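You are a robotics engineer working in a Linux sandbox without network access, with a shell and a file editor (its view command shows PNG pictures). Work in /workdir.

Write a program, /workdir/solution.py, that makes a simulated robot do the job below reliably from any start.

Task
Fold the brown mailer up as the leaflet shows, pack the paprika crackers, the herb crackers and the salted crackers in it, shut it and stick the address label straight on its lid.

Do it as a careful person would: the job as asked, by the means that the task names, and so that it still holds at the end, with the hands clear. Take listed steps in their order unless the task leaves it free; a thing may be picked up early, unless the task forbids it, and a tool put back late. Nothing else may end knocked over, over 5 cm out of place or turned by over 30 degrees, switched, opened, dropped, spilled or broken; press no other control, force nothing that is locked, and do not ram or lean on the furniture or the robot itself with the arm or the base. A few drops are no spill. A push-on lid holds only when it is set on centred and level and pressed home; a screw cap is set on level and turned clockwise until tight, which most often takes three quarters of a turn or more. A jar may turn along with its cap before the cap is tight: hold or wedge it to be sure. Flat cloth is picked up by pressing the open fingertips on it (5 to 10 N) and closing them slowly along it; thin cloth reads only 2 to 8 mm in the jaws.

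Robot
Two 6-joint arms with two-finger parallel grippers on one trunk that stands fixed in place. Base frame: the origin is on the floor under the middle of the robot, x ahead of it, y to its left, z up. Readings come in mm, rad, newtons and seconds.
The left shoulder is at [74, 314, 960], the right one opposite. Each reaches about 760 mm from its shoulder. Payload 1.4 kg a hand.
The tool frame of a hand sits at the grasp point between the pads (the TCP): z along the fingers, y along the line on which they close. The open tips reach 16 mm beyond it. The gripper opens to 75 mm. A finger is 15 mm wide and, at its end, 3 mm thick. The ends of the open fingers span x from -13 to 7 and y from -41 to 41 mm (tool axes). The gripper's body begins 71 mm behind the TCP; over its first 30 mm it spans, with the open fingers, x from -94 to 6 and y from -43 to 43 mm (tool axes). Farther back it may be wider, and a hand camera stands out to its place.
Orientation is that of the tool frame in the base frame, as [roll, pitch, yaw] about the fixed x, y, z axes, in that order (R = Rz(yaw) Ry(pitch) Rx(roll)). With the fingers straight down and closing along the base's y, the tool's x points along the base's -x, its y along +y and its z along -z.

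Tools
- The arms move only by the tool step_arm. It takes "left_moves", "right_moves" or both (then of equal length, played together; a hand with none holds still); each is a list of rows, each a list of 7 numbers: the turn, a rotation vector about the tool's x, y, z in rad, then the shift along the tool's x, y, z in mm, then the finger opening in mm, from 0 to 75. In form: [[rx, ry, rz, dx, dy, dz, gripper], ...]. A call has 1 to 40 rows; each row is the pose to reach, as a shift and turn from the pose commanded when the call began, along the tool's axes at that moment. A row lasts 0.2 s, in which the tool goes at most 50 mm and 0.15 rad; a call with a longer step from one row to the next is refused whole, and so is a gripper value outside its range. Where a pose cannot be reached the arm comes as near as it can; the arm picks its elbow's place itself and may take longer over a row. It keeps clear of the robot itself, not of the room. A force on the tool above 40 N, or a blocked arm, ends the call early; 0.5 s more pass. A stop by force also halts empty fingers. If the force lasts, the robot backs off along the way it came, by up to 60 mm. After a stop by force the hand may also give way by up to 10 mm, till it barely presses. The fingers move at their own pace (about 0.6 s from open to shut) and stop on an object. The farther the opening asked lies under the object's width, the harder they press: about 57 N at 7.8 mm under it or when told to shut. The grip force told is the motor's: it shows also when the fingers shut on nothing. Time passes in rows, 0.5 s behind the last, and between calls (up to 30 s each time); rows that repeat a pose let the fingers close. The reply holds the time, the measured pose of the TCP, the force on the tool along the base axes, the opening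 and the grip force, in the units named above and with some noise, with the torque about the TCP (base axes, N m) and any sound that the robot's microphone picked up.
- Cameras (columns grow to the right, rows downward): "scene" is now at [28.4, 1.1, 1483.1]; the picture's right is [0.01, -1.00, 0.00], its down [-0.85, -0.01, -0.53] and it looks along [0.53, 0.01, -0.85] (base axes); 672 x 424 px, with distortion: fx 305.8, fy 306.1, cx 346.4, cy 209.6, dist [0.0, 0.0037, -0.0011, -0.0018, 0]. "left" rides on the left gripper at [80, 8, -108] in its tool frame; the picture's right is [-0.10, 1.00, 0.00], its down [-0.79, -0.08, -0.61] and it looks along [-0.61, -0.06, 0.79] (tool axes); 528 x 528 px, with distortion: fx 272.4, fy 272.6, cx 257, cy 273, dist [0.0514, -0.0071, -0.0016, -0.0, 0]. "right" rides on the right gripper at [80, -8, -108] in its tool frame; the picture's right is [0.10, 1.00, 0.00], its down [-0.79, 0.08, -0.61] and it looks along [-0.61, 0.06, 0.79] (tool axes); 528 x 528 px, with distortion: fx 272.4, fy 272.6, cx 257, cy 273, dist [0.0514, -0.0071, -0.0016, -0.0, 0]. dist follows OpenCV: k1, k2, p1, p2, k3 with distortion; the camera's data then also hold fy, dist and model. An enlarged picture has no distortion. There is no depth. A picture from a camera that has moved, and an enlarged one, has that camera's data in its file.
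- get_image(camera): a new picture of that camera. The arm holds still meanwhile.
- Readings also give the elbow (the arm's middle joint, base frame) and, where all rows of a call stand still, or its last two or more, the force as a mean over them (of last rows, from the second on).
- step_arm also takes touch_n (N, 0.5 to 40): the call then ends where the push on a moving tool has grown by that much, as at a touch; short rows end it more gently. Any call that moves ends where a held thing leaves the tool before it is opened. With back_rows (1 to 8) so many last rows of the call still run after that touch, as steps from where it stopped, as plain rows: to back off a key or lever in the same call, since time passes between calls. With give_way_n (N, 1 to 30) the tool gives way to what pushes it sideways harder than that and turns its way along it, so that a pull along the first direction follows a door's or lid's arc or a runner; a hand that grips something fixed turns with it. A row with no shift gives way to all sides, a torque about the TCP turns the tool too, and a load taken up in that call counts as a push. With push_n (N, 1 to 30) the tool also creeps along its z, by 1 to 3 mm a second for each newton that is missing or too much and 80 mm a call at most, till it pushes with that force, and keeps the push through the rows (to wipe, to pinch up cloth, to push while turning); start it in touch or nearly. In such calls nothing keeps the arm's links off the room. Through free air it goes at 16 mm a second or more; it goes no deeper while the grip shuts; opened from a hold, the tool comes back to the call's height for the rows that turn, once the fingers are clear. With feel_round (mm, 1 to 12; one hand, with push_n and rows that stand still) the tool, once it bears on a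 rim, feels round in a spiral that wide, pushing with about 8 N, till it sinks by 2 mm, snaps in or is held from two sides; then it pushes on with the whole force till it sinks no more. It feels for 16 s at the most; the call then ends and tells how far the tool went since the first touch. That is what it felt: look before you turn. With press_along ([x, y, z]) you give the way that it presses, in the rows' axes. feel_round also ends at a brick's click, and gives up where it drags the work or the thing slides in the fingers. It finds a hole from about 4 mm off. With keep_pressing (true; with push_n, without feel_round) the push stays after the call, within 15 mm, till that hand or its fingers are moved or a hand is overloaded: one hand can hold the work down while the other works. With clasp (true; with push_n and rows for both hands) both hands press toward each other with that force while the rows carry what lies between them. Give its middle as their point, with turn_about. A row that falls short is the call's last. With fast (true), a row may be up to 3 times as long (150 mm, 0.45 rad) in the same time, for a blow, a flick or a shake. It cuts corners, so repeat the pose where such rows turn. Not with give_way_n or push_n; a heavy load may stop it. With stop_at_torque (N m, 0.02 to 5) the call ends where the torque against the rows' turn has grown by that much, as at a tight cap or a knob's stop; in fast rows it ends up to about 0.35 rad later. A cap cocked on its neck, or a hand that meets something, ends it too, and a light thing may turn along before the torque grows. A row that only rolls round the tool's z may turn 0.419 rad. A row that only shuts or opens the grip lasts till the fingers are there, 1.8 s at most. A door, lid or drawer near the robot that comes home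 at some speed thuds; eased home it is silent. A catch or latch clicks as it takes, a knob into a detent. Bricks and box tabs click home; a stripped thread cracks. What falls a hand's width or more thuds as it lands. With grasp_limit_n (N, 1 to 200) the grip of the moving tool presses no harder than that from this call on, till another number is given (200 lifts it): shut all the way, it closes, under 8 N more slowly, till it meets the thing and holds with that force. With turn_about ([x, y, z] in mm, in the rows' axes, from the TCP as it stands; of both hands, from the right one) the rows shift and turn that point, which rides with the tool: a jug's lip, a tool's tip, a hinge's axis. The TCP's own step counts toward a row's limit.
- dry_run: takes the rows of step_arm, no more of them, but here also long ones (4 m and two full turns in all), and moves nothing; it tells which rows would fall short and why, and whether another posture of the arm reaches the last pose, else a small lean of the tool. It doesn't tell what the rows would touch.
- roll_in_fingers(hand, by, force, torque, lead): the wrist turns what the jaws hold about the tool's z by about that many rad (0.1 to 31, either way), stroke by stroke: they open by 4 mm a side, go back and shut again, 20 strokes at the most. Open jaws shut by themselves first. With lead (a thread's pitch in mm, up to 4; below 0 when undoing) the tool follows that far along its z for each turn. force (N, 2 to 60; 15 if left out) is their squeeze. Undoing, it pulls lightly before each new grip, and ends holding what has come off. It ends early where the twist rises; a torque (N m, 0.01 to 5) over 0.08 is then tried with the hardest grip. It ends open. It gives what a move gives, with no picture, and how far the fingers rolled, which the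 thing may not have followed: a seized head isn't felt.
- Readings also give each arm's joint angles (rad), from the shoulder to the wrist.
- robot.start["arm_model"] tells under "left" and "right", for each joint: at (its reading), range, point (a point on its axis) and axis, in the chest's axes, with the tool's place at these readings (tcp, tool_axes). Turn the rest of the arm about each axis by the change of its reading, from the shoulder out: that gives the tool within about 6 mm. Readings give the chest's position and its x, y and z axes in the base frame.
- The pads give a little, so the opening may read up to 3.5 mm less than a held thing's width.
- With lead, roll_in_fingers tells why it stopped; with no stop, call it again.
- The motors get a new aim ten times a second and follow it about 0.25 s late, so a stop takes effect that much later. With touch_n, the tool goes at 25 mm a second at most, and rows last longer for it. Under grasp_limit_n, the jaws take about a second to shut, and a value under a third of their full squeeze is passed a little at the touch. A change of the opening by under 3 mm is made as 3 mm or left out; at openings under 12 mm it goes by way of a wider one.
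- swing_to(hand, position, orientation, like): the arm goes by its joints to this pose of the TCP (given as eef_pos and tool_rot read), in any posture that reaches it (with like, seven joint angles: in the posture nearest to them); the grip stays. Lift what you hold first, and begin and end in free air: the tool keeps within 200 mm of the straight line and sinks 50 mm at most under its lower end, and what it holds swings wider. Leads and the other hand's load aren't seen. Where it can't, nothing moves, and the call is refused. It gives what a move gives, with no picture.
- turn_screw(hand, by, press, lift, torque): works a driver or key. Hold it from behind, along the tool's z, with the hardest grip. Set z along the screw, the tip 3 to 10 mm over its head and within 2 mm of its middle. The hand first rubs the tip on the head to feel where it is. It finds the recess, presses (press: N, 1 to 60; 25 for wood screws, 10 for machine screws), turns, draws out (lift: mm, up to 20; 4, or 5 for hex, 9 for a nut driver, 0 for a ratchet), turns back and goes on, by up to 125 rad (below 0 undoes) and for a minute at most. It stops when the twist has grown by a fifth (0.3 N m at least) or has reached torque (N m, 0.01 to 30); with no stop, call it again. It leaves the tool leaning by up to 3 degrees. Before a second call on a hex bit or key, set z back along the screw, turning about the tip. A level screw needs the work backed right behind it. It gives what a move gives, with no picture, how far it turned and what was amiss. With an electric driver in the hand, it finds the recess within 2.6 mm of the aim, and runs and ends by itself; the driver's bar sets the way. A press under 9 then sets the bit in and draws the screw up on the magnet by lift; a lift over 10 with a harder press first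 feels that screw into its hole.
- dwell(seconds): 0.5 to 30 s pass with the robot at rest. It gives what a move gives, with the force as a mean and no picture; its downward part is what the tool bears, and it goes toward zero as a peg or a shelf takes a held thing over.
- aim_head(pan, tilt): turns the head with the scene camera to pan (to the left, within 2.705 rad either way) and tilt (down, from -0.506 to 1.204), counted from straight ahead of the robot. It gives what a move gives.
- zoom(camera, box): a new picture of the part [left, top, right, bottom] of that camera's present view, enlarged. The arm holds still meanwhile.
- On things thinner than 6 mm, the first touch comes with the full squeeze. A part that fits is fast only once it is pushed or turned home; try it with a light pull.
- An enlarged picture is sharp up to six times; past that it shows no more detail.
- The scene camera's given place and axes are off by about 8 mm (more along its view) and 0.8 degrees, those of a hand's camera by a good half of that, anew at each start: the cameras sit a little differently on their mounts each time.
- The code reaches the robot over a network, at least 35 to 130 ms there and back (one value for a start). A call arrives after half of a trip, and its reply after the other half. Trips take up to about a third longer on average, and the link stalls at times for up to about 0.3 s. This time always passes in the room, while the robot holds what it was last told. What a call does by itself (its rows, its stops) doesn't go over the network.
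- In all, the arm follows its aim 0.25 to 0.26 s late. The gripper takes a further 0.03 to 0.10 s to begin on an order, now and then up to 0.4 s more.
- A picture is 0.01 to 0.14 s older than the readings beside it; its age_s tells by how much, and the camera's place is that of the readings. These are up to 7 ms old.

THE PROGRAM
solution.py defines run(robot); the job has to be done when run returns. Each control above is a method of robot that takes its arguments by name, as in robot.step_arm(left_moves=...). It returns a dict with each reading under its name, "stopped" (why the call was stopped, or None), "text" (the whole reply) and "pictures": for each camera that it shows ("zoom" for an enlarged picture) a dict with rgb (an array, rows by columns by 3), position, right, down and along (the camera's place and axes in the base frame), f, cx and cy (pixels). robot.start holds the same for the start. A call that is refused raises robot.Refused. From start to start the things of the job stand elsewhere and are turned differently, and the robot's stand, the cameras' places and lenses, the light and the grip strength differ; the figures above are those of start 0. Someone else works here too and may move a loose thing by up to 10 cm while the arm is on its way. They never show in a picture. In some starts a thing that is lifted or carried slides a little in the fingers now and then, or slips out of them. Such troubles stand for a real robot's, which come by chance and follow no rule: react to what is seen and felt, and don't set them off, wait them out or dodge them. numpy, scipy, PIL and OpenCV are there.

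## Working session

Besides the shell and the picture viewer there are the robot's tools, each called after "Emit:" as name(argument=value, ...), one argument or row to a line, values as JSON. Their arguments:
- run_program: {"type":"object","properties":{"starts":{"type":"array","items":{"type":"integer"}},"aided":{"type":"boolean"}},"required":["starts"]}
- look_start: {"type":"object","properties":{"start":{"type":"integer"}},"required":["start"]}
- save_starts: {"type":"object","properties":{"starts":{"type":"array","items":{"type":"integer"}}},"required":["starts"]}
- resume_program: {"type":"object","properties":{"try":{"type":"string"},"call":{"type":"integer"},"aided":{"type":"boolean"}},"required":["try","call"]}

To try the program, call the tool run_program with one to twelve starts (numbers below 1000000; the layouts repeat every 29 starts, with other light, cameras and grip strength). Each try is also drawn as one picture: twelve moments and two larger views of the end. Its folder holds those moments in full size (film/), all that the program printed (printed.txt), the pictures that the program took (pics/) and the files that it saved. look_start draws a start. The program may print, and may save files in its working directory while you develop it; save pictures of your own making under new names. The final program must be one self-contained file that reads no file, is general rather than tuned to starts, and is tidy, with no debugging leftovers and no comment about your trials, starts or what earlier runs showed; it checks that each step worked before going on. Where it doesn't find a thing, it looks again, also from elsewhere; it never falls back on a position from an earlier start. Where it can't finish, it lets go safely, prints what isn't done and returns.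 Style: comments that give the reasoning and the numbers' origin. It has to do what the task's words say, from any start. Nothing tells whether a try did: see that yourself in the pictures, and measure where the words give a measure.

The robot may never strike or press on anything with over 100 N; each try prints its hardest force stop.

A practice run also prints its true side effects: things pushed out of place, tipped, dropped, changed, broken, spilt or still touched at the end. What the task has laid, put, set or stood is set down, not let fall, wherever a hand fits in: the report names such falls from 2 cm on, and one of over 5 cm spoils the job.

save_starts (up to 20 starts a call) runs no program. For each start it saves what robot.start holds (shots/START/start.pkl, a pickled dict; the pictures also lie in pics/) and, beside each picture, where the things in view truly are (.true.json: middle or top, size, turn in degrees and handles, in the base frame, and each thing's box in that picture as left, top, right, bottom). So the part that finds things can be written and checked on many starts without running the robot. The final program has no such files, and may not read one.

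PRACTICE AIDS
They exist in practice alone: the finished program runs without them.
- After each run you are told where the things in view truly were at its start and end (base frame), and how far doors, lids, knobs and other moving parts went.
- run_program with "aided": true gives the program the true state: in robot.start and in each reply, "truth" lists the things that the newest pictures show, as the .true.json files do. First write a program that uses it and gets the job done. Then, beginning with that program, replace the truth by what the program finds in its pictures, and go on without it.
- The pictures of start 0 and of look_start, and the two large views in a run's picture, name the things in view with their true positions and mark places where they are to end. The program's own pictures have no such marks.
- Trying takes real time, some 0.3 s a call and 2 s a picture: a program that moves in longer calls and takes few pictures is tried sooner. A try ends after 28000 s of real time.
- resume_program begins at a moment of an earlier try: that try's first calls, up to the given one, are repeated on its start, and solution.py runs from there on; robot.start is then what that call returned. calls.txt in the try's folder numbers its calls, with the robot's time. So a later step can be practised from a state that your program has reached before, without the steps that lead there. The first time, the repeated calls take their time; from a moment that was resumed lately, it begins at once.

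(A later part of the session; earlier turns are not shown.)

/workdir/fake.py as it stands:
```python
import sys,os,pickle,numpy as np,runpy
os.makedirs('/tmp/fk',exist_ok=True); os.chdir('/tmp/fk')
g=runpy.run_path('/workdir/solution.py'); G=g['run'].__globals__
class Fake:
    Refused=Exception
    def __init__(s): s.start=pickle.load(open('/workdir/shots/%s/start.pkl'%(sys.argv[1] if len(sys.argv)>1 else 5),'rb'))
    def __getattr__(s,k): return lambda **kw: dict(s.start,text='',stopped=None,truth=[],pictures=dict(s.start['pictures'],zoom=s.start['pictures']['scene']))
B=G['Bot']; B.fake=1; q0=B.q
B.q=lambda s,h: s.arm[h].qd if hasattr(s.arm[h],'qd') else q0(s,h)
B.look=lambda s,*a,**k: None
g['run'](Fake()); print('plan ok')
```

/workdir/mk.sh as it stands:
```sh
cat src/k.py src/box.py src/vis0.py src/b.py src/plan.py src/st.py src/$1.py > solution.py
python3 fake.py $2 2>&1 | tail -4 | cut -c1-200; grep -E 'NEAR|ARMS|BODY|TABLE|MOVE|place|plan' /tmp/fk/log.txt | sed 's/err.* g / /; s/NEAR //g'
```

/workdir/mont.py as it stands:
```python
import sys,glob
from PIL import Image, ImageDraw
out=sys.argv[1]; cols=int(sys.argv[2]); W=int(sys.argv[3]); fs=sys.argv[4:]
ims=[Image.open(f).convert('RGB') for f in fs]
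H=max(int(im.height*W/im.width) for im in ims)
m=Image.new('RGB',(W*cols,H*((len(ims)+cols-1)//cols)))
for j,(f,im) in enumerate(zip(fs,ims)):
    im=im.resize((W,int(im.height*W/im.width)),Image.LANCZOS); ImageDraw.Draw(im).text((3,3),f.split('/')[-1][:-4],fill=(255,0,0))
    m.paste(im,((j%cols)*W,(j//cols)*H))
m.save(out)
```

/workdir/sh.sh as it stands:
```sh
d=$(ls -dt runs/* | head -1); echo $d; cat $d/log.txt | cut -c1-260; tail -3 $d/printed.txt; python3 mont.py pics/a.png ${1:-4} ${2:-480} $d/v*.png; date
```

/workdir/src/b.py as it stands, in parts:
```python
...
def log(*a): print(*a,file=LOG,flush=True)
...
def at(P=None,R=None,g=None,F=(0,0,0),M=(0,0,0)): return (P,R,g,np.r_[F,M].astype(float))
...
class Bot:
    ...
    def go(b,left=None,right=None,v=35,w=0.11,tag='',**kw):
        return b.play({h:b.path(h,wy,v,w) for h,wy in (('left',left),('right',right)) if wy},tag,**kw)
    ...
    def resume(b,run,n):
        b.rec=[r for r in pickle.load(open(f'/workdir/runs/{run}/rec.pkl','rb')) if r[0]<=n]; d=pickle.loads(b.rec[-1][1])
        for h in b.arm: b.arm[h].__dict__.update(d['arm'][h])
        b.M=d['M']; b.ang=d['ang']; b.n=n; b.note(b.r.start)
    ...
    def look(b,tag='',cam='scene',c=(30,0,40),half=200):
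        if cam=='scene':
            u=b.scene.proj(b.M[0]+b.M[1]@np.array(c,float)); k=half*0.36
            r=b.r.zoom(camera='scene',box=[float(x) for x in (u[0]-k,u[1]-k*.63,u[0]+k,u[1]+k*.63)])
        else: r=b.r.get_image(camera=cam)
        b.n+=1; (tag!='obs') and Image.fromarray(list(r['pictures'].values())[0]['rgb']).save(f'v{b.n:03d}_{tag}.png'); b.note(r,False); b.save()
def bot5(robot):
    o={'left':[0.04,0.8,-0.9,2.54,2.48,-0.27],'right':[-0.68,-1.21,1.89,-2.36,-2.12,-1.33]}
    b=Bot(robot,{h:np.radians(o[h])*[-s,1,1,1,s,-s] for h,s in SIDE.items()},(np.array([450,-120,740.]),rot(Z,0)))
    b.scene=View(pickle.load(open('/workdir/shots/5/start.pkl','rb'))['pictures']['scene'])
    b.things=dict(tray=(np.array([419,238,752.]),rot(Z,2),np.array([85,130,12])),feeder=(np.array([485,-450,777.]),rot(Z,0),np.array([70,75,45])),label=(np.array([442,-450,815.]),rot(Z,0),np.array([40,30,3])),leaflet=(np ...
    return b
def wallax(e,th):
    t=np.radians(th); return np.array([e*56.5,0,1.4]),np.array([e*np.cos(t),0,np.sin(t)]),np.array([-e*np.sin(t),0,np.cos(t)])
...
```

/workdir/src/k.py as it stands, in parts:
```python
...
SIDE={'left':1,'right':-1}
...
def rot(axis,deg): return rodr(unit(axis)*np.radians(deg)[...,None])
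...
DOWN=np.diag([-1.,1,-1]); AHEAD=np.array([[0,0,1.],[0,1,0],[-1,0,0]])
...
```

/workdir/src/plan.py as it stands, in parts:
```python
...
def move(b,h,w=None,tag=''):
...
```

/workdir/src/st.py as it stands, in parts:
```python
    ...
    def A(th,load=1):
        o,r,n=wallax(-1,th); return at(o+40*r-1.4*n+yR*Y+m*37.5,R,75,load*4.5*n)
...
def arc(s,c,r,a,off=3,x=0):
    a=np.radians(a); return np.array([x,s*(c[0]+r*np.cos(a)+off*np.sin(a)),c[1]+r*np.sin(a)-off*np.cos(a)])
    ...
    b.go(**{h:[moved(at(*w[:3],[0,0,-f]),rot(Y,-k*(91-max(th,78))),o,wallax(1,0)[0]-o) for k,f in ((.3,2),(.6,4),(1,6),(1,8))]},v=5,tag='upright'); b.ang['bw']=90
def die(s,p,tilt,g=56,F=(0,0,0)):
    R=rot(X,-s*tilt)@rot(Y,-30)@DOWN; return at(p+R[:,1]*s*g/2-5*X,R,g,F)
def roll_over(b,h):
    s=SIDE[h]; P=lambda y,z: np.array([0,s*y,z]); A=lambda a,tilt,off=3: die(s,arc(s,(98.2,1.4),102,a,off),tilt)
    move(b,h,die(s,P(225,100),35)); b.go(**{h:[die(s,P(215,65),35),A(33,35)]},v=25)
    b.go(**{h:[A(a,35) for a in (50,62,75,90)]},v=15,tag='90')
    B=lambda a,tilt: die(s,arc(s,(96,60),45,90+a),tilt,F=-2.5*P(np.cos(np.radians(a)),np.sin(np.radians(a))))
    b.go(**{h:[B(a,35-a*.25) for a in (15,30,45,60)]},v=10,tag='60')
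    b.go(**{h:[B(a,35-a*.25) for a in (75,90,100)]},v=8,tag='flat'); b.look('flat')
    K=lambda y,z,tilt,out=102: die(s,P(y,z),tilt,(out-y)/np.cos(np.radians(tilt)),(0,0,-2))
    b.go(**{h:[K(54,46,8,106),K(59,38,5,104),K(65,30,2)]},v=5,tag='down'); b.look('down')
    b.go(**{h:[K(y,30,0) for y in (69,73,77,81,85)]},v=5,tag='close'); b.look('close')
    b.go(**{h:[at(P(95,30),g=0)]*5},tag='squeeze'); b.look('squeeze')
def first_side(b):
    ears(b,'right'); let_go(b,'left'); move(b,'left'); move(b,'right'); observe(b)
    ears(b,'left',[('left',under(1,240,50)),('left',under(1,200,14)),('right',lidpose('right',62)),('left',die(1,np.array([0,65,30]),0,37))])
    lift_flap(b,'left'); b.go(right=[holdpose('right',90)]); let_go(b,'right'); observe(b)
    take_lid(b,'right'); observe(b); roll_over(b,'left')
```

View /workdir/pics/a.png

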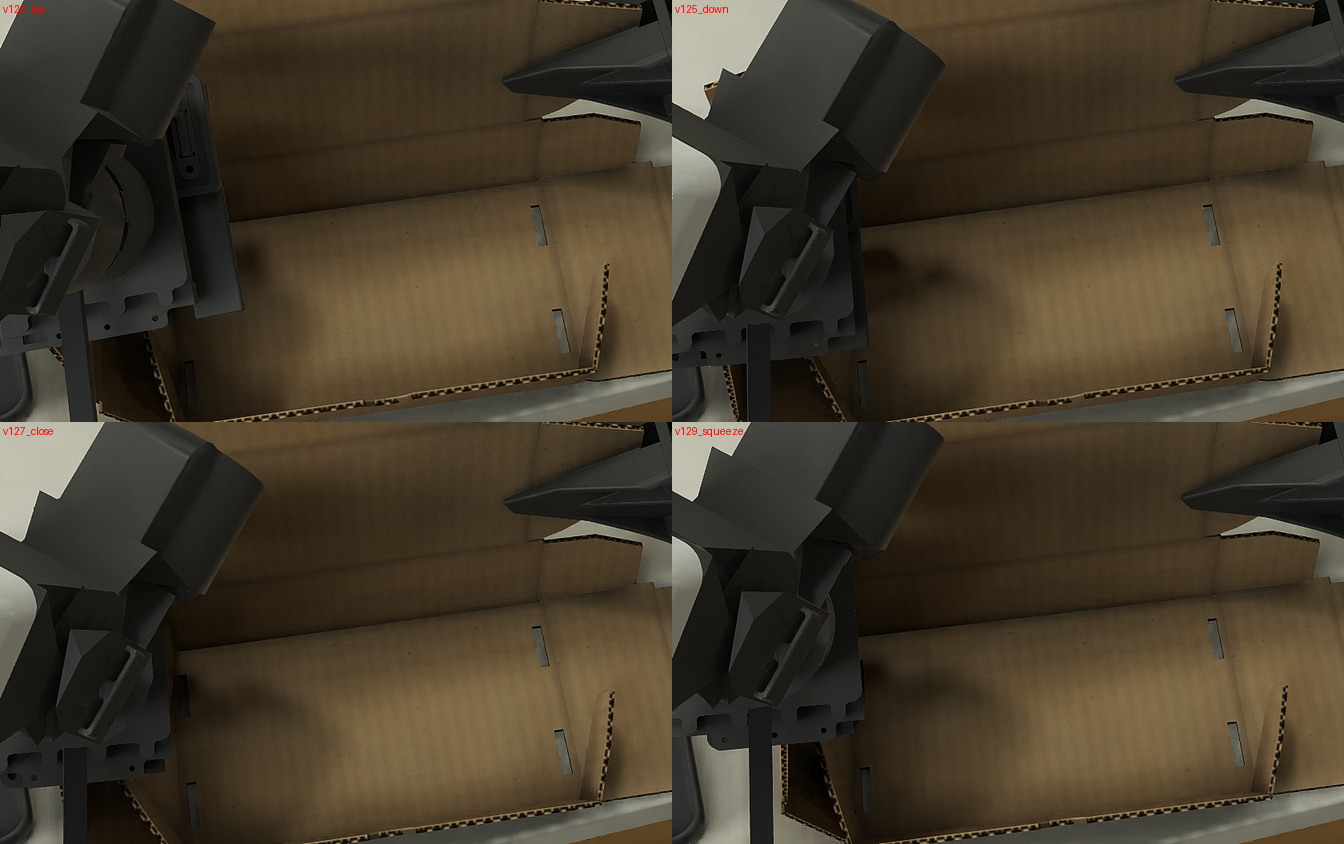

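```bash
cd /workdir && python3 - <<'E'
s=open('src/st.py').read()
a=s.index("def roll_over"); z=s.index("def first_side(")
s=s[:a]+"""def roll_over(b,h):
    s=SIDE[h]; P=lambda y,z: np.array([0,s*y,z]); A=lambda a,tilt,g,off=3: die(s,arc(s,(98.2,1.4),102,a,off),tilt,g,lean=15+15*min(a,90)/90)
    a0=b.ang[h[0]+'ow']; move(b,h,die(s,P(245,70),48,0,lean=15)); b.go(**{h:[die(s,P(230,30),48,0,lean=15),A(a0-10,48,0)]},v=20)
    b.go(**{h:[A(a,t,g) for a,t,g in ((35,45,0),(50,40,0),(62,35,14),(70,35,28),(78,35,42),(86,35,56),(92,35,56))]},v=15,tag='90')
    B=lambda a,tilt: die(s,arc(s,(96,60),45,90+a),tilt,F=-2.5*P(np.cos(np.radians(a)),np.sin(np.radians(a))))
    b.go(**{h:[B(a,35-a*.25) for a in (15,30,45,60)]},v=10,tag='60'); b.look('60')
    b.go(**{h:[B(a,35-a*.25) for a in (75,90,100)]},v=8,tag='flat'); b.look('flat'); b.look('flat',cam=h)
    K=lambda y,z,tilt,out=102: die(s,P(y,z),tilt,(out-y)/np.cos(np.radians(tilt)),(0,0,-2))
    b.go(**{h:[K(54,46,8,106),K(59,38,5,104),K(65,30,2)]},v=5,tag='down'); b.look('down'); b.look('down',cam=h)
    b.go(**{h:[K(y,30,0) for y in (69,73,77,81,85)]},v=5,tag='close'); b.look('close'); b.look('close',cam=h)
    b.go(**{h:[at(P(95,30)-5*X,g=0)]*5},tag='squeeze'); b.look('squeeze'); b.look('squeeze',cam=h)
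"""+s[z:]
s=s.replace("def die(s,p,tilt,g=56,F=(0,0,0)):","def die(s,p,tilt,g=56,F=(0,0,0),lean=30):").replace("rot(Y,-30)@DOWN; return at(p+","rot(Y,-lean)@DOWN; return at(p+")
open('src/st.py','w').write(s)
E
cat > src/e16.py <<'E'
def run(robot):
    b=bot5(robot); b.resume('046_start5',117)
    roll_over(b,'left')
E
bash mk.sh e16
```

```text
plan ok
120 90 t=0 l  75.0 l:liw -2@0
122 flat t=0 l  75.0 l:lfe 1@4
123 down t=0 l  75.0 l:lfe -2@5 l:lbe 4@5
124 close t=0 l  75.0 l:lfe -1@0 l:lbe 4@0
125 squeeze t=0 l  75.0 l:lfe 3@0
```

Emit:
resume_program(
  try="046_start5",
  call=117,
  aided=true,
)

```text
start 5: the program ran to its end; ended at 263 s after 17 calls; force stops 0; side effects: mailer lid is still touched; mailer right dust is still touched; mailer left side is still touched; mailer left inner is still touched; picture: runs/047_start5/film.png
truly, at the start (base frame, mm): brown mailer middle [450.0, -120.0, 741.0], turned -90.0 degrees; paprika crackers middle [415.0, 313.0, 753.0], turned -174.0 degrees; brown mailer inside top [454.0, -120.0, 743.0], turned -90.0 degrees; herb crackers middle [419.0, 238.0, 753.0], turned 179.0 degrees; salted crackers middle [422.0, 163.0, 753.0], turned -175.0 degrees; address label middle [442.0, -450.0, 815.0], turned -90.0 degrees; brown mailer right front ear middle [366.0, -240.0, 741.0], turned to -0.0 degrees (shut 90.0, open 0.0); brown mailer front wall middle [365.0, -120.0, 741.0], turned to 0.0 degrees (shut 90.0, open 0.0); brown mailer right outer wall middle [450.0, -248.0, 741.0], turned to -0.0 degrees (shut 90.0, open 0.0); brown mailer right wall top middle [450.0, -280.0, 741.0], turned to 0.0 degrees (shut 90.0, open 0.0); brown mailer right inner wall middle [450.0, -312.0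, 741.0], turned to 0.0 degrees (shut 90.0, open 0.0); brown mailer left front ear middle [366.0, 0.0, 741.0], turned to -0.0 degrees (shut 90.0, open 0.0); brown mailer right back ear middle [534.0, -240.0, 741.0], turned to 0.0 degrees (shut 90.0, open 0.0); brown mailer back wall middle [536.0, -120.0, 741.0], turned to -0.0 degrees (shut 90.0, open 0.0); brown mailer left outer wall middle [450.0, 8.0, 741.0], turned to -0.0 degrees (shut 90.0, open 0.0); brown mailer left wall top middle [450.0, 40.0, 741.0], turned to 0.0 degrees (shut 90.0, open 0.0)
truly, at the end (base frame, mm): brown mailer middle [358.0, -63.0, 741.0], turned -95.0 degrees; paprika crackers middle [415.0, 313.0, 753.0], turned -175.0 degrees; brown mailer inside top [362.0, -63.0, 743.0], turned -95.0 degrees; herb crackers middle [419.0, 238.0, 753.0], turned 178.0 degrees; salted crackers middle [447.0, 159.0, 753.0], turned 176.0 degrees; address label middle [442.0, -450.0, 815.0], turned -90.0 degrees; brown mailer left wall top middle [366.0, 33.0, 802.0], turned to 40.6 degrees (shut 90.0, open 0.0); brown mailer left inner wall middle [365.0, 20.0, 778.0], turned to 117.3 degrees (shut 90.0, open 0.0); brown mailer right lid wing middle [408.0, -176.0, 855.0], turned to -0.3 degrees (shut 90.0, open 0.0); brown mailer left outer wall middle [366.0, 35.0, 771.0], turned to 89.9 degrees (shut 90.0, open 0.0); brown mailer left front ear middle [327.0, 35.0, 775.0], turned to 89.5 degrees (shut 90.0, open 0.0); brown mailer left back ear middle [399.0, 29.0, 771.0], turned to 89.5 degrees (shut 90.0, open 0.0); brown mailer right back ear middle [406.0, -187.0, 769.0], turned to -0.9 degrees (shut 90.0, open 0.0); brown mailer lid middle [417.0, -68.0, 854.0], turned to 3.6 degrees (shut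 90.0, open 0.0); brown mailer left lid wing middle [426.0, 40.0, 855.0], turned to 0.4 degrees (shut 90.0, open 0.0); brown mailer back wall middle [416.0, -68.0, 771.0], turned to 86.8 degrees (shut 90.0, open 0.0)
truly, parts that move: brown mailer right front ear turns from 90 (shut) to 0 (open) degrees: -0 at the start, -0 to 71.5 on the way, 71.4 at the end; brown mailer front wall turns from 90 (shut) to 0 (open) degrees: 0 at the start, 0 to 87.9 on the way, 75.5 at the end; brown mailer right outer wall turns from 90 (shut) to 0 (open) degrees: -0 at the start, -0 to 0.7 on the way, 0.7 at the end; brown mailer right wall top turns from 90 (shut) to 0 (open) degrees: 0 at the start, 0 to 1.1 on the way, 1.1 at the end; brown mailer right inner wall turns from 90 (shut) to 0 (open) degrees: 0 at the start, 0 to 1.2 on the way, 1.2 at the end; brown mailer left front ear turns from 90 (shut) to 0 (open) degrees: -0 at the start, -0 to 97.6 on the way, 89.5 at the end; brown mailer right back ear turns from 90 (shut) to 0 (open) degrees: 0 at the start, -0.9 to 0 on the way, -0.9 at the end; brown mailer back wall turns from 90 (shut) to 0 (open) degrees: -0 at the start, -0 to 86.9 on the way, 86.8 at the end
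```

```bash
cd /workdir && bash sh.sh 5 380 | grep -v ^route
```

```text
runs/047_start5
        box [0 0 1] yaw -6 tilt 0 bw=87 l=3 lbe=78 lfe=70 liw=1 low=28 lwt=1 rbe=-1 rlw=-1
120 90 t=252 l err [1.9 1.3 1.6] [ 0.1 -0.2  0.4] F [-1  2  0] M [ 2 -4 -1] g 55.9
        box [-1  0  1] yaw -5 tilt 0 bw=87 l=4 lbe=90 lfe=90 liw=4 low=90 lwt=5 rbe=-1 rlw=-1
121 60 t=254 l err [-1.7  0.9 -0. ] [-0.1 -0.1 -0. ] F [-1  2  1] M [-7  5  4] g 55.9
        box [-2 -1  1] yaw -5 tilt 0 bw=87 l=4 lbe=90 lfe=96 liw=14 low=90 lwt=49 rbe=-1
123 flat t=256 l err [-1.8  3.8  1. ] [0.6 0.4 0.1] F [-1  2  3] M [-10   2  -5] g 55.9
        box [-2 -1  1] yaw -5 tilt 0 fw=74 l=4 lbe=90 lfe=98 liw=51 low=90 lwt=56 rbe=-1
126 down t=259 l err [ 2.5 -3.5  8.4] [-0.6 -0.3 -0.5] F [-4  2  7] M [-6 -2  5] g 37.3
        box [-2 -1  1] yaw -5 tilt 0 bw=87 fw=74 l=4 lbe=90 lfe=94 liw=89 low=90 lwt=44 rbe=-1
129 close t=261 l err [ 3.3 -5.2  7.9] [-1.7 -0.6  0.6] F [-2  1  5] M [-29   4  22] g 21.8
        box [-2 -1  1] yaw -5 tilt 0 bw=87 fw=74 l=4 lbe=90 lfe=89 liw=114 low=90 lwt=37 rbe=-1
132 squeeze t=263 l err [ 3.6 -5.2  8.1] [-1.9 -0.9  0.9] F [-1  1  3] M [-14   4  18] g 17.9
        box [-2 -1  1] yaw -5 tilt 0 bw=87 fw=75 l=4 lbe=90 lfe=90 liw=117 low=90 lwt=40 rbe=-1
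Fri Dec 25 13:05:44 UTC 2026
```

View /workdir/pics/a.png

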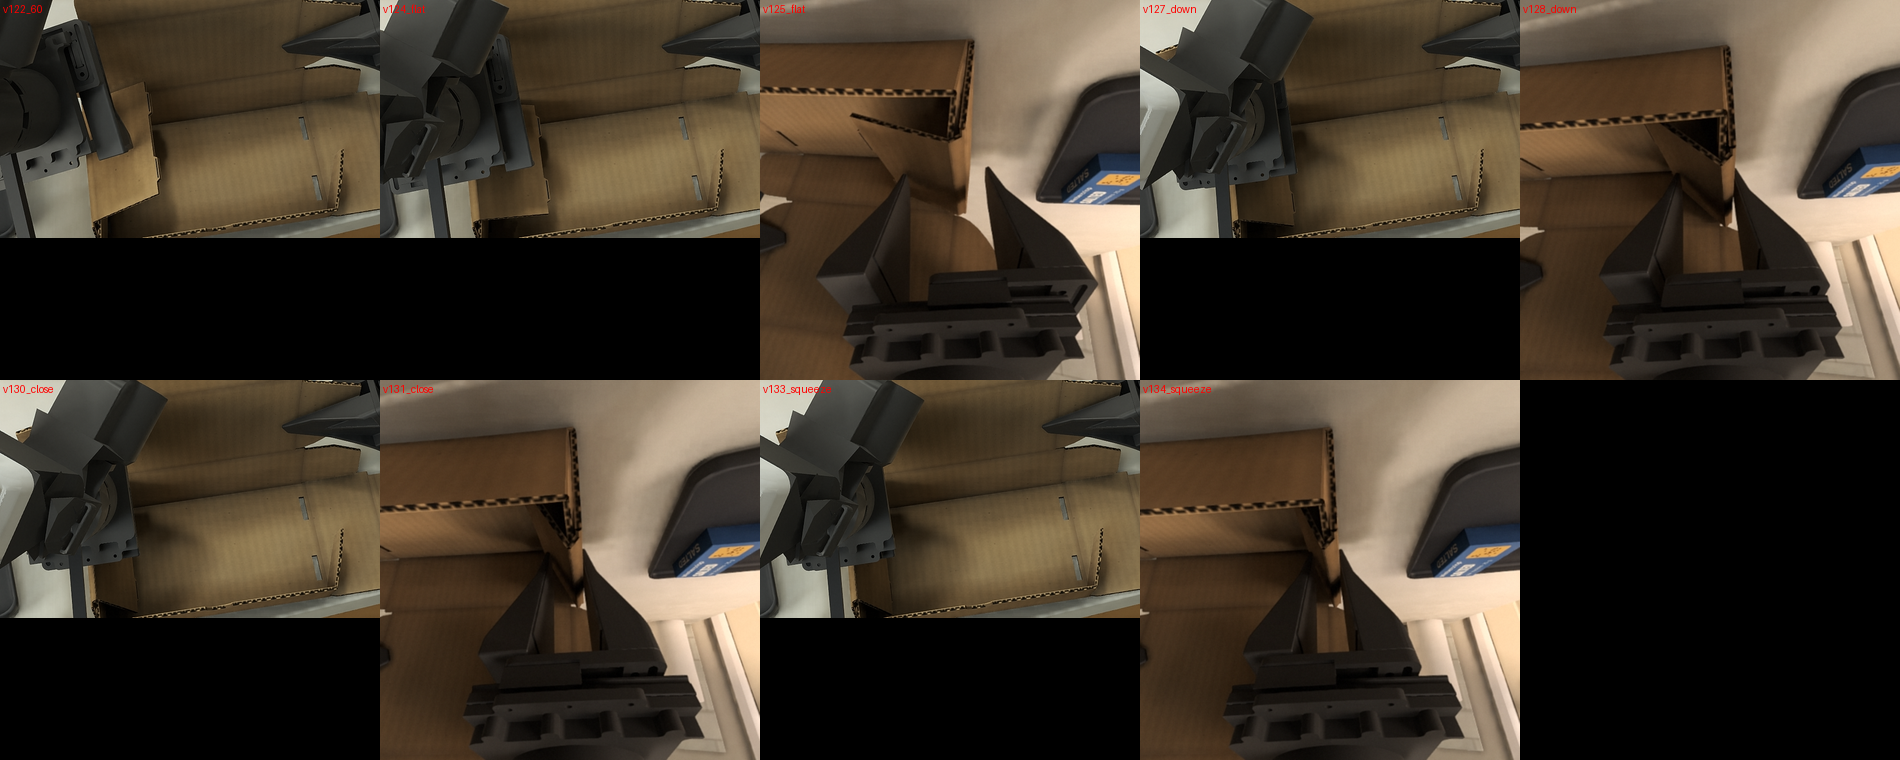

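```bash
cd /workdir && cat > src/e16.py <<'E'
def run(robot):
    b=bot5(robot); b.resume('047_start5',134); s=1; P=lambda y,z: np.array([-5,s*y,z])
    for k in range(3): b.go(left=[at()]*15,tag='wait'); b.look('obs',cam='left'); log(b.ang['fw'],b.ang['lwt'],b.ang['liw'])
    b.go(left=[at(P(91,30),g=28)]*3+[at(P(91,12),g=28)],v=4,tag='deeper')
    for k in range(4): b.go(left=[at(P(94,12),g=0)]*15,tag='wait'); b.look('sq',cam='left'); log(b.ang['fw'],b.ang['lwt'],b.ang['liw'])
E
bash mk.sh e16 >/dev/null
```

```text
(no output)
```

Emit:
resume_program(
  try="047_start5",
  call=134,
  aided=true,
)

```text
start 5: the program ran to its end; ended at 292 s after 15 calls; force stops 0; side effects: mailer lid is still touched; mailer right dust is still touched; mailer left side is still touched; mailer left inner is still touched; picture: runs/048_start5/film.png
truly, at the start (base frame, mm): brown mailer middle [450.0, -120.0, 741.0], turned -90.0 degrees; paprika crackers middle [415.0, 313.0, 753.0], turned -174.0 degrees; brown mailer inside top [454.0, -120.0, 743.0], turned -90.0 degrees; herb crackers middle [419.0, 238.0, 753.0], turned 179.0 degrees; salted crackers middle [422.0, 163.0, 753.0], turned -175.0 degrees; address label middle [442.0, -450.0, 815.0], turned -90.0 degrees; brown mailer right front ear middle [366.0, -240.0, 741.0], turned to -0.0 degrees (shut 90.0, open 0.0); brown mailer front wall middle [365.0, -120.0, 741.0], turned to 0.0 degrees (shut 90.0, open 0.0); brown mailer right outer wall middle [450.0, -248.0, 741.0], turned to -0.0 degrees (shut 90.0, open 0.0); brown mailer right wall top middle [450.0, -280.0, 741.0], turned to 0.0 degrees (shut 90.0, open 0.0); brown mailer right inner wall middle [450.0, -312.0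, 741.0], turned to 0.0 degrees (shut 90.0, open 0.0); brown mailer left front ear middle [366.0, 0.0, 741.0], turned to -0.0 degrees (shut 90.0, open 0.0); brown mailer right back ear middle [534.0, -240.0, 741.0], turned to 0.0 degrees (shut 90.0, open 0.0); brown mailer back wall middle [536.0, -120.0, 741.0], turned to -0.0 degrees (shut 90.0, open 0.0); brown mailer left outer wall middle [450.0, 8.0, 741.0], turned to -0.0 degrees (shut 90.0, open 0.0); brown mailer left wall top middle [450.0, 40.0, 741.0], turned to 0.0 degrees (shut 90.0, open 0.0)
truly, at the end (base frame, mm): brown mailer middle [358.0, -62.0, 742.0], turned -95.0 degrees; paprika crackers middle [415.0, 313.0, 753.0], turned -175.0 degrees; brown mailer inside top [362.0, -63.0, 743.0], turned -95.0 degrees; herb crackers middle [419.0, 238.0, 753.0], turned 178.0 degrees; salted crackers middle [447.0, 159.0, 753.0], turned 176.0 degrees; address label middle [442.0, -450.0, 815.0], turned -90.0 degrees; brown mailer left outer wall middle [367.0, 35.0, 771.0], turned to 90.5 degrees (shut 90.0, open 0.0); brown mailer left inner wall middle [366.0, 29.0, 775.0], turned to 121.6 degrees (shut 90.0, open 0.0); brown mailer right lid wing middle [407.0, -176.0, 855.0], turned to -0.9 degrees (shut 90.0, open 0.0); brown mailer left wall top middle [367.0, 32.0, 802.0], turned to 57.9 degrees (shut 90.0, open 0.0); brown mailer left back ear middle [399.0, 29.0, 770.0], turned to 89.9 degrees (shut 90.0, open 0.0); brown mailer left front ear middle [331.0, 35.0, 773.0], turned to 89.9 degrees (shut 90.0, open 0.0); brown mailer right back ear middle [405.0, -187.0, 769.0], turned to -0.8 degrees (shut 90.0, open 0.0); brown mailer lid middle [417.0, -68.0, 854.0], turned to 3.3 degrees (shut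 90.0, open 0.0); brown mailer left lid wing middle [427.0, 40.0, 855.0], turned to 0.4 degrees (shut 90.0, open 0.0); brown mailer back wall middle [416.0, -68.0, 771.0], turned to 87.0 degrees (shut 90.0, open 0.0)
truly, parts that move: brown mailer right front ear turns from 90 (shut) to 0 (open) degrees: -0 at the start, -0 to 71.4 on the way, 71.4 at the end; brown mailer front wall turns from 90 (shut) to 0 (open) degrees: 0 at the start, 0 to 80.5 on the way, 80.5 at the end; brown mailer right outer wall turns from 90 (shut) to 0 (open) degrees: -0 at the start, -0 to 0.7 on the way, 0.7 at the end; brown mailer right wall top turns from 90 (shut) to 0 (open) degrees: 0 at the start, 0 to 0 on the way, 0 at the end; brown mailer right inner wall turns from 90 (shut) to 0 (open) degrees: 0 at the start, 0 to 0 on the way, 0 at the end; brown mailer left front ear turns from 90 (shut) to 0 (open) degrees: -0 at the start, -0 to 97.6 on the way, 89.9 at the end; brown mailer right back ear turns from 90 (shut) to 0 (open) degrees: 0 at the start, -0.9 to 0 on the way, -0.8 at the end; brown mailer back wall turns from 90 (shut) to 0 (open) degrees: -0 at the start, -0 to 87 on the way, 87 at the end
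```

```bash
cd /workdir && bash sh.sh 4 450 | grep -v ^route
```

```text
runs/048_start5
        box [-2 -1  1] yaw -5 tilt 0 bw=87 l=4 lbe=90 lfe=90 liw=117 low=90 lwt=41 rbe=-1
135 wait t=267 l err [ 3.6 -4.   8.3] [-1.6 -1.   0.8] F [-1  0  2] M [-9  6 16] g 15.7
        box [-2 -1  1] yaw -5 tilt 0 bw=87 l=4 lbe=90 lfe=90 liw=117 low=90 lwt=45 rbe=-1
75.5 45.5 117.1
137 wait t=271 l err [ 3.8 -0.9  8. ] [-0.9 -1.2  0.6] F [0 0 0] M [29 -3 20] g 8.5
        box [-2 -1  2] yaw -5 tilt 0 fw=79 l=4 lbe=90 lfe=90 liw=124 low=90 lwt=53 rbe=-1
79.2 53.3 123.9
139 wait t=274 l err [ 3.9 -0.7  7.9] [-0.8 -1.2  0.5] F [ 0 -1  0] M [47  6 22] g 8.3
        box [-2 -1  2] yaw -5 tilt 0 fw=80 l=4 lbe=90 lfe=90 liw=123 low=90 lwt=55 rbe=-1 rlw=-1
80.5 54.7 123.4
141 deeper t=277 l err [ 7.  -5.5  6.5] [-1.2 -1.7  0. ] F [ 1 -1  1] M [1 1 3] g 28.3
        box [-2 -1  1] yaw -5 tilt 0 bw=87 l=3 lbe=89 lfe=89 liw=113 low=89 lwt=44 rbe=-1 rlw=-1
142 wait t=280 l err [7.3 0.5 5.5] [ 0.1 -1.8  0.5] F [ 1 -1  0] M [24 -3 17] g 8.2
        box [-2 -1  2] yaw -5 tilt 0 bw=87 l=3 lbe=90 lfe=90 liw=122 low=90 lwt=57 rbe=-1 rlw=-1
80.5 57.0 122.3
144 wait t=284 l err [7.2 0.5 5.5] [ 0.1 -1.8  0.5] F [ 1 -2 -1] M [21 -4 20] g 8.2
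        box [-2 -1  2] yaw -5 tilt 0 bw=87 l=3 lbe=90 lfe=90 liw=122 low=90 lwt=57 rbe=-1 rlw=-1
80.5 57.4 122.0
146 wait t=288 l err [7.2 0.5 5.5] [ 0.  -1.7  0.5] F [ 1 -2  0] M [16 -1 17] g 8.2
        box [-2  0  2] yaw -5 tilt 0 bw=87 l=3 lbe=90 lfe=90 liw=122 low=90 lwt=58 rbe=-1 rlw=-1
80.5 57.7 121.8
148 wait t=292 l err [7.2 0.5 5.5] [ 0.  -1.7  0.5] F [ 1 -1  1] M [16 -5 15] g 8.2
        box [-2  0  2] yaw -5 tilt 0 bw=87 l=3 lbe=90 lfe=90 liw=122 low=90 lwt=58 rbe=-1 rlw=-1
80.5 57.9 121.6
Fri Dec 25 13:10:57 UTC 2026
```

```bash
cd /workdir && cat > src/e16.py <<'E'
def run(robot):
    b=bot5(robot); b.resume('048_start5',149); s=1; P=lambda y,z: np.array([-10,s*y,z])
    for N in (6,12):
        b.go(left=[at(g=14)]*3+[at(P(94,36))],v=6,tag='up')
        b.go(left=[at(g=0)]*8,tag='light',grasp_limit_n=N)
        b.go(left=[at(P(94,z),F=[0,0,-f]) for z,f in ((34,3),(31,6),(28,9),(24,N+4),(14,N+4))],v=2,tag='drag')
        b.go(left=[at(g=0)]*2,tag='rest'); b.look('sq',cam='left'); log(b.ang['fw'],b.ang['lwt'],b.ang['liw'])
    b.go(left=[at(g=40)]*4+[at(P(94,90))],v=10,tag='off'); b.look('off'); b.look('off',cam='left'); log(b.ang)
E
bash mk.sh e16 >/dev/null
```

```text
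(no output)
```

Emit:
resume_program(
  try="048_start5",
  call=149,
  aided=true,
)

```text
start 5: the program ran to its end; ended at 315 s after 13 calls; force stops 0; side effects: mailer lid is still touched; mailer right dust is still touched; picture: runs/049_start5/film.png
truly, at the start (base frame, mm): brown mailer middle [450.0, -120.0, 741.0], turned -90.0 degrees; paprika crackers middle [415.0, 313.0, 753.0], turned -174.0 degrees; brown mailer inside top [454.0, -120.0, 743.0], turned -90.0 degrees; herb crackers middle [419.0, 238.0, 753.0], turned 179.0 degrees; salted crackers middle [422.0, 163.0, 753.0], turned -175.0 degrees; address label middle [442.0, -450.0, 815.0], turned -90.0 degrees; brown mailer right front ear middle [366.0, -240.0, 741.0], turned to -0.0 degrees (shut 90.0, open 0.0); brown mailer front wall middle [365.0, -120.0, 741.0], turned to 0.0 degrees (shut 90.0, open 0.0); brown mailer right outer wall middle [450.0, -248.0, 741.0], turned to -0.0 degrees (shut 90.0, open 0.0); brown mailer right wall top middle [450.0, -280.0, 741.0], turned to 0.0 degrees (shut 90.0, open 0.0); brown mailer right inner wall middle [450.0, -312.0, 741.0], turned to 0.0 degrees (shut 90.0, open 0.0); brown mailer left front ear middle [366.0, 0.0, 741.0], turned to -0.0 degrees (shut 90.0, open 0.0); brown mailer right back ear middle [534.0, -240.0, 741.0], turned to 0.0 degrees (shut 90.0, open 0.0); brown mailer back wall middle [536.0, -120.0, 741.0], turned to -0.0 degrees (shut 90.0, open 0.0); brown mailer left outer wall middle [450.0, 8.0, 741.0], turned to -0.0 degrees (shut 90.0, open 0.0); brown mailer left wall top middle [450.0, 40.0, 741.0], turned to 0.0 degrees (shut 90.0, open 0.0)
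truly, at the end (base frame, mm): brown mailer middle [352.0, -62.0, 742.0], turned -94.0 degrees; paprika crackers middle [415.0, 313.0, 753.0], turned -175.0 degrees; brown mailer inside top [356.0, -63.0, 743.0], turned -94.0 degrees; herb crackers middle [419.0, 238.0, 753.0], turned 178.0 degrees; salted crackers middle [447.0, 159.0, 753.0], turned 176.0 degrees; address label middle [442.0, -450.0, 815.0], turned -90.0 degrees; brown mailer right lid wing middle [404.0, -175.0, 855.0], turned to -0.3 degrees (shut 90.0, open 0.0); brown mailer left inner wall middle [361.0, 46.0, 804.0], turned to 73.5 degrees (shut 90.0, open 0.0); brown mailer left lid wing middle [421.0, 41.0, 855.0], turned to 0.2 degrees (shut 90.0, open 0.0); brown mailer left wall top middle [363.0, 72.0, 790.0], turned to 33.6 degrees (shut 90.0, open 0.0); brown mailer left front ear middle [323.0, 40.0, 773.0], turned to 79.0 degrees (shut 90.0, open 0.0); brown mailer right back ear middle [401.0, -186.0, 769.0], turned to -0.8 degrees (shut 90.0, open 0.0); brown mailer left back ear middle [393.0, 32.0, 771.0], turned to 84.1 degrees (shut 90.0, open 0.0); brown mailer left outer wall middle [361.0, 54.0, 764.0], turned to 51.1 degrees (shut 90.0, open 0.0); brown mailer lid middle [413.0, -67.0, 854.0], turned to 2.3 degrees (shut 90.0, open 0.0); brown mailer back wall middle [410.0, -67.0, 771.0], turned to 86.8 degrees (shut 90.0, open 0.0)
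truly, parts that move: brown mailer right front ear turns from 90 (shut) to 0 (open) degrees: -0 at the start, -0 to -0 on the way, -0 at the end; brown mailer front wall turns from 90 (shut) to 0 (open) degrees: 0 at the start, 0 to 81.7 on the way, 81.7 at the end; brown mailer right outer wall turns from 90 (shut) to 0 (open) degrees: -0 at the start, -0 to -0 on the way, -0 at the end; brown mailer right wall top turns from 90 (shut) to 0 (open) degrees: 0 at the start, 0 to 0 on the way, 0 at the end; brown mailer right inner wall turns from 90 (shut) to 0 (open) degrees: 0 at the start, 0 to 0 on the way, 0 at the end; brown mailer left front ear turns from 90 (shut) to 0 (open) degrees: -0 at the start, -0 to 90 on the way, 79 at the end; brown mailer right back ear turns from 90 (shut) to 0 (open) degrees: 0 at the start, -0.9 to 0 on the way, -0.8 at the end; brown mailer back wall turns from 90 (shut) to 0 (open) degrees: -0 at the start, -0 to 87 on the way, 86.8 at the end
```

```bash
cd /workdir && bash sh.sh 4 450 | grep -v ^route
```

```text
runs/049_start5
        box [-2  0  2] yaw -5 tilt 0 bw=87 l=3 lbe=90 lfe=90 liw=122 low=90 lwt=58 rbe=-1 rlw=-1
150 up t=294 l err [ 3.  -3.2  0.1] [-0.9 -0.7 -0.1] F [ 0 -1 -2] M [-1 -4 -1] g 14.4
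        box [-5 -2  5] yaw -4 tilt 3 fw=81 l=4 lbe=90 lfe=90 liw=121 low=90 lwt=49 rbe=-1
151 light t=297 l err [ 2.9 -1.9 -0. ] [-0.4 -0.7  0.2] F [ 1  0 -3] M [-1 -4  8] g 9.9
        box [-5 -2  5] yaw -4 tilt 3 fw=82 l=4 lbe=90 lfe=90 liw=121 low=90 lwt=56 rbe=-1
152 drag t=300 l err [-1.8 -0.7 -2.2] [-0.1  0.3  0.5] F [ 1 -1  6] M [ 1 -3  6] g 9.4
        box [-5 -2  1] yaw -4 tilt 0 fw=82 lbe=90 lfe=90 liw=120 low=90 lwt=60 rbe=-1
153 rest t=302 l err [ 0.  -0.6 -0.5] [-0.1 -0.2  0.6] F [-1  0  2] M [ 0 -3  6] g 9.4
        box [-5 -2  1] yaw -4 tilt 0 fw=82 lbe=90 lfe=90 liw=119 low=90 lwt=60 rbe=-1
81.6 60.3 119.3
155 up t=304 l err [-0.1 -1.9 -2.4] [-0.5 -0.1  0.2] F [ 0 -1 -2] M [-7 -5  5] g 13.7
        box [-8 -2  7] yaw -4 tilt 6 fw=82 l=5 lbe=90 lfe=90 liw=120 low=90 lwt=52 rbe=-1
156 light t=307 l err [-0.4 -0.4 -1.6] [-0.1 -0.2  0.7] F [ 0  1 -1] M [4 2 8] g 9.0
        box [-7 -2  7] yaw -4 tilt 6 fw=82 l=5 lbe=90 lfe=90 liw=120 low=90 lwt=59 rbe=-1
157 drag t=310 l err [-7.   1.3 -1. ] [0.1 1.2 0.4] F [ 0 -1 15] M [ 6 -5 14] g 9.2
        box [-8 -1  1] yaw -5 tilt 0 fw=82 l=-3 lbe=90 lfe=90 liw=119 low=90 lwt=61 rbe=-1
158 rest t=311 l err [-2.8  0.9  2.5] [-0.   0.2  0.5] F [-2  1  4] M [-3  1  7] g 9.0
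        box [-8 -1  1] yaw -5 tilt 0 fw=82 l=-3 lbe=90 lfe=90 liw=119 low=90 lwt=61 rbe=-1
81.7 60.8 118.8
160 off t=315 l err [ 1.2 -2.5  3.9] [-0.6 -0.6  0.2] F [ 0  0 -1] M [-3  2 -3] g 40.0
        box [-8 -1  2] yaw -4 tilt 0 bw=87 l=2 lbe=84 lfe=79 liw=74 low=51 lwt=34 rbe=-1
{'fw': 81.7, 'bw': 86.8, 'riw': 1.2, 'rfe': 71.4, 'rwt': 1.1, 'row': 0.7, 'rlw': -0.3, 'rbe': -0.8, 'l': 2.3, 'tf': -0.0, 'lfe': 79.0, 'low': 51.1, 'lwt': 33.6, 'lbe': 84.1, 'liw': 73.5, 'llw': 0.2}
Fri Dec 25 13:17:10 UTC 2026
```

```bash
cd /workdir && grep -B2 -A4 -E 'fw=1[4-8][0-9]' runs/0*/log.txt | cut -c1-210 | head -70; grep -h "front wall turns" runs/0*/printed.txt 2>/dev/null | head
```

```text
runs/030_start5/log.txt-        box [-2  0  2] yaw 10 tilt 0 fw=117 lbe=1 lfe=-2 llw=1
runs/030_start5/log.txt-35 crank145 t=56 l err [-3.1 -0.  10.6] [-0.7  2.5  0.1] F [-2  3  7] M [ -1 -68  15] g 2.2
runs/030_start5/log.txt:        box [-2 -2  9] yaw 11 tilt 7 bw=7 fw=140 lbe=1 lfe=-5 llw=1
runs/030_start5/log.txt-36 crank165 t=58 l err [ 4.2 -5.7 33.1] [-4.4  2.1  0.4] F [-2  3 12] M [  -4 -106   27] g 2.3
runs/030_start5/log.txt:        box [ 5 -8 22] yaw 12 tilt 21 bw=21 fw=145 lbe=1 lfe=-16 llw=1 low=3
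runs/030_start5/log.txt-38 back t=62 l err [-0.4 -2.2  2.7] [-0.5 -0.2 -0.3] F [1 0 0] M [ 3 -3 -3] g 2.1
runs/030_start5/log.txt-        box [2 0 2] yaw 11 tilt 1 bw=4 fw=90 lbe=1 llw=1 low=1 rfe=-5
runs/030_start5/log.txt-39 off t=64 l err [ 0.5 -2.3  1.6] [-0.7 -0.5  0.2] F [ 0 -1 -2] M [ 3 -3  2] g 26.1
runs/030_start5/log.txt-        box [2 0 6] yaw 11 tilt 4 bw=4 fw=80 lbe=1 lfe=-1 llw=1 low=1
--
runs/037_start5/log.txt-        box [33  1  2] yaw 30 tilt 0 bw=69 fw=80 lbe=1 lfe=-3 rfe=-5
runs/037_start5/log.txt-72 top178 t=124 r err [4.4 4.5 7.2] [ 0.4 -0.9  0.3] F [-5  0 18] M [  3 -23   2] g 0.0
runs/037_start5/log.txt:        box [33  1  1] yaw 30 tilt 0 bw=69 fw=141 lbe=1 lfe=-6 rfe=-7 rwt=1
runs/037_start5/log.txt:        box [33  1  1] yaw 30 tilt 0 bw=69 fw=143 lbe=1 lfe=-14 rfe=-14 rwt=1
runs/037_start5/log.txt-75 back t=137 r err [-1.7  0.4 -0.4] [-0.2  0.6  0.3] F [0 0 0] M [ 0  1 -5] g 0.0
runs/037_start5/log.txt-        box [33  1  2] yaw 30 tilt 0 bw=69 fw=84 lbe=1 lfe=-3 rfe=-5
runs/037_start5/log.txt-        box [33  1  1] yaw 30 tilt 0 bw=69 fw=84 lbe=1 lfe=-3 rfe=-5
```

```bash
cd /workdir && cat > src/e16.py <<'E'
def nudge(b,h):
    s=SIDE[h]; R=rot(X,-s*25)@rot(Y,-15)@rot(Z,-s*90)@DOWN
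    def w(th,off=4.5,up=0):
        o,r,n=wallax(-1,th); return at(o+40*r-off*n+s*50*Y+up*Z,R,0)
    move(b,h,w(60,10,50)); b.go(**{h:[w(60,10)]},v=12); b.go(**{h:[w(t) for t in (70,80,90,95)]},v=5,tag='nudge'); b.go(**{h:[w(t) for t in (85,75,65)]+[w(60,10,50)]},v=5,tag='nudged'); b.look('obs',cam=h); log(b.ang)
def run(robot):
    b=bot5(robot); b.resume('046_start5',117)
    nudge(b,'left'); roll_over(b,'left'); P=lambda y,z: np.array([-5,y,z])
    b.go(left=[at(g=40)]*4+[at(P(94,90))],v=10,tag='off'); b.look('off'); b.look('off',cam='left'); log(b.ang)
E
python3 - <<'E'
s=open('/workdir/src/st.py').read()
s=s.replace("""    b.go(**{h:[K(54,46,8,106),K(59,38,5,104),K(65,30,2)]},v=5,tag='down'); b.look('down'); b.look('down',cam=h)
    b.go(**{h:[K(y,30,0) for y in (69,73,77,81,85)]},v=5,tag='close'); b.look('close'); b.look('close',cam=h)
    b.go(**{h:[at(P(95,30)-5*X,g=0)]*5},tag='squeeze'); b.look('squeeze'); b.look('squeeze',cam=h)""",
"""    b.go(**{h:[K(54,46,8,106),K(59,36,5,104),K(65,26,2)]},v=5,tag='down'); b.look('down',cam=h)
    b.go(**{h:[K(y,z,0) for y,z in ((69,22),(73,19),(77,16),(81,14),(85,13))]},v=5,tag='close'); b.look('close',cam=h)
    b.go(**{h:[at(P(95,13)-5*X,g=11)]*5},tag='11'); b.look('11',cam=h)
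    b.go(**{h:[at(P(95,13)-5*X,g=0)]*8},tag='squeeze'); b.look('squeeze',cam=h)""").replace("; b.look('60')","").replace("b.look('flat'); b.look('flat',cam=h)","b.look('flat',cam=h)")
open('/workdir/src/st.py','w').write(s)
E
bash mk.sh e16
```

```text
plan ok
120 nudge t=0 l  75.0 l:fw -3@7
121 nudged t=0 l  75.0 l:fw -3@1
124 90 t=0 l  75.0 l:liw -2@0
126 flat t=0 l  75.0 l:lfe 1@4
127 down t=0 l  75.0 l:lfe -3@5 l:lbe 3@5
128 close t=0 l  75.0 l:lfe -4@4 l:lbe 1@4 l:low 5@4
129 11 t=0 l  75.0 l:lfe -4@0 l:lbe 1@0 l:low 5@0
130 squeeze t=0 l  75.0 l:lfe -4@0 l:lbe 4@0
131 off t=0 l  75.0 l:lfe 2@6 l:low -1@0
```

Emit:
resume_program(
  try="046_start5",
  call=117,
  aided=true,
)

```text
start 5: the program ran to its end; ended at 284 s after 22 calls; force stops 0; side effects: mailer lid is still touched; mailer right dust is still touched; picture: runs/050_start5/film.png
truly, at the start (base frame, mm): brown mailer middle [450.0, -120.0, 741.0], turned -90.0 degrees; paprika crackers middle [415.0, 313.0, 753.0], turned -174.0 degrees; brown mailer inside top [454.0, -120.0, 743.0], turned -90.0 degrees; herb crackers middle [419.0, 238.0, 753.0], turned 179.0 degrees; salted crackers middle [422.0, 163.0, 753.0], turned -175.0 degrees; address label middle [442.0, -450.0, 815.0], turned -90.0 degrees; brown mailer right front ear middle [366.0, -240.0, 741.0], turned to -0.0 degrees (shut 90.0, open 0.0); brown mailer front wall middle [365.0, -120.0, 741.0], turned to 0.0 degrees (shut 90.0, open 0.0); brown mailer right outer wall middle [450.0, -248.0, 741.0], turned to -0.0 degrees (shut 90.0, open 0.0); brown mailer right wall top middle [450.0, -280.0, 741.0], turned to 0.0 degrees (shut 90.0, open 0.0); brown mailer right inner wall middle [450.0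, -312.0, 741.0], turned to 0.0 degrees (shut 90.0, open 0.0); brown mailer left front ear middle [366.0, 0.0, 741.0], turned to -0.0 degrees (shut 90.0, open 0.0); brown mailer right back ear middle [534.0, -240.0, 741.0], turned to 0.0 degrees (shut 90.0, open 0.0); brown mailer back wall middle [536.0, -120.0, 741.0], turned to -0.0 degrees (shut 90.0, open 0.0); brown mailer left outer wall middle [450.0, 8.0, 741.0], turned to -0.0 degrees (shut 90.0, open 0.0); brown mailer left wall top middle [450.0, 40.0, 741.0], turned to 0.0 degrees (shut 90.0, open 0.0)
truly, at the end (base frame, mm): brown mailer middle [358.0, -63.0, 741.0], turned -95.0 degrees; paprika crackers middle [415.0, 313.0, 753.0], turned -175.0 degrees; brown mailer inside top [362.0, -64.0, 743.0], turned -95.0 degrees; herb crackers middle [419.0, 238.0, 753.0], turned 178.0 degrees; salted crackers middle [447.0, 159.0, 753.0], turned 176.0 degrees; address label middle [442.0, -450.0, 815.0], turned -90.0 degrees; brown mailer right lid wing middle [408.0, -176.0, 855.0], turned to -0.5 degrees (shut 90.0, open 0.0); brown mailer left inner wall middle [368.0, 49.0, 809.0], turned to 67.3 degrees (shut 90.0, open 0.0); brown mailer left lid wing middle [426.0, 39.0, 855.0], turned to 0.4 degrees (shut 90.0, open 0.0); brown mailer left wall top middle [370.0, 72.0, 790.0], turned to 28.6 degrees (shut 90.0, open 0.0); brown mailer left front ear middle [328.0, 40.0, 774.0], turned to 76.3 degrees (shut 90.0, open 0.0); brown mailer left back ear middle [400.0, 31.0, 770.0], turned to 84.5 degrees (shut 90.0, open 0.0); brown mailer right back ear middle [406.0, -188.0, 769.0], turned to -0.8 degrees (shut 90.0, open 0.0); brown mailer left outer wall middle [368.0, 53.0, 764.0], turned to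 50.6 degrees (shut 90.0, open 0.0); brown mailer lid middle [417.0, -68.0, 854.0], turned to 3.0 degrees (shut 90.0, open 0.0); brown mailer back wall middle [416.0, -68.0, 771.0], turned to 87.4 degrees (shut 90.0, open 0.0)
truly, parts that move: brown mailer right front ear turns from 90 (shut) to 0 (open) degrees: -0 at the start, -0 to 71.4 on the way, 71.4 at the end; brown mailer front wall turns from 90 (shut) to 0 (open) degrees: 0 at the start, 0 to 86.2 on the way, 73.6 at the end; brown mailer right outer wall turns from 90 (shut) to 0 (open) degrees: -0 at the start, -0 to 0.7 on the way, 0.7 at the end; brown mailer right wall top turns from 90 (shut) to 0 (open) degrees: 0 at the start, 0 to 0 on the way, 0 at the end; brown mailer right inner wall turns from 90 (shut) to 0 (open) degrees: 0 at the start, 0 to 0 on the way, 0 at the end; brown mailer left front ear turns from 90 (shut) to 0 (open) degrees: -0 at the start, -0 to 97.5 on the way, 76.3 at the end; brown mailer right back ear turns from 90 (shut) to 0 (open) degrees: 0 at the start, -0.9 to 0 on the way, -0.8 at the end; brown mailer back wall turns from 90 (shut) to 0 (open) degrees: -0 at the start, -0 to 87.5 on the way, 87.4 at the end
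```

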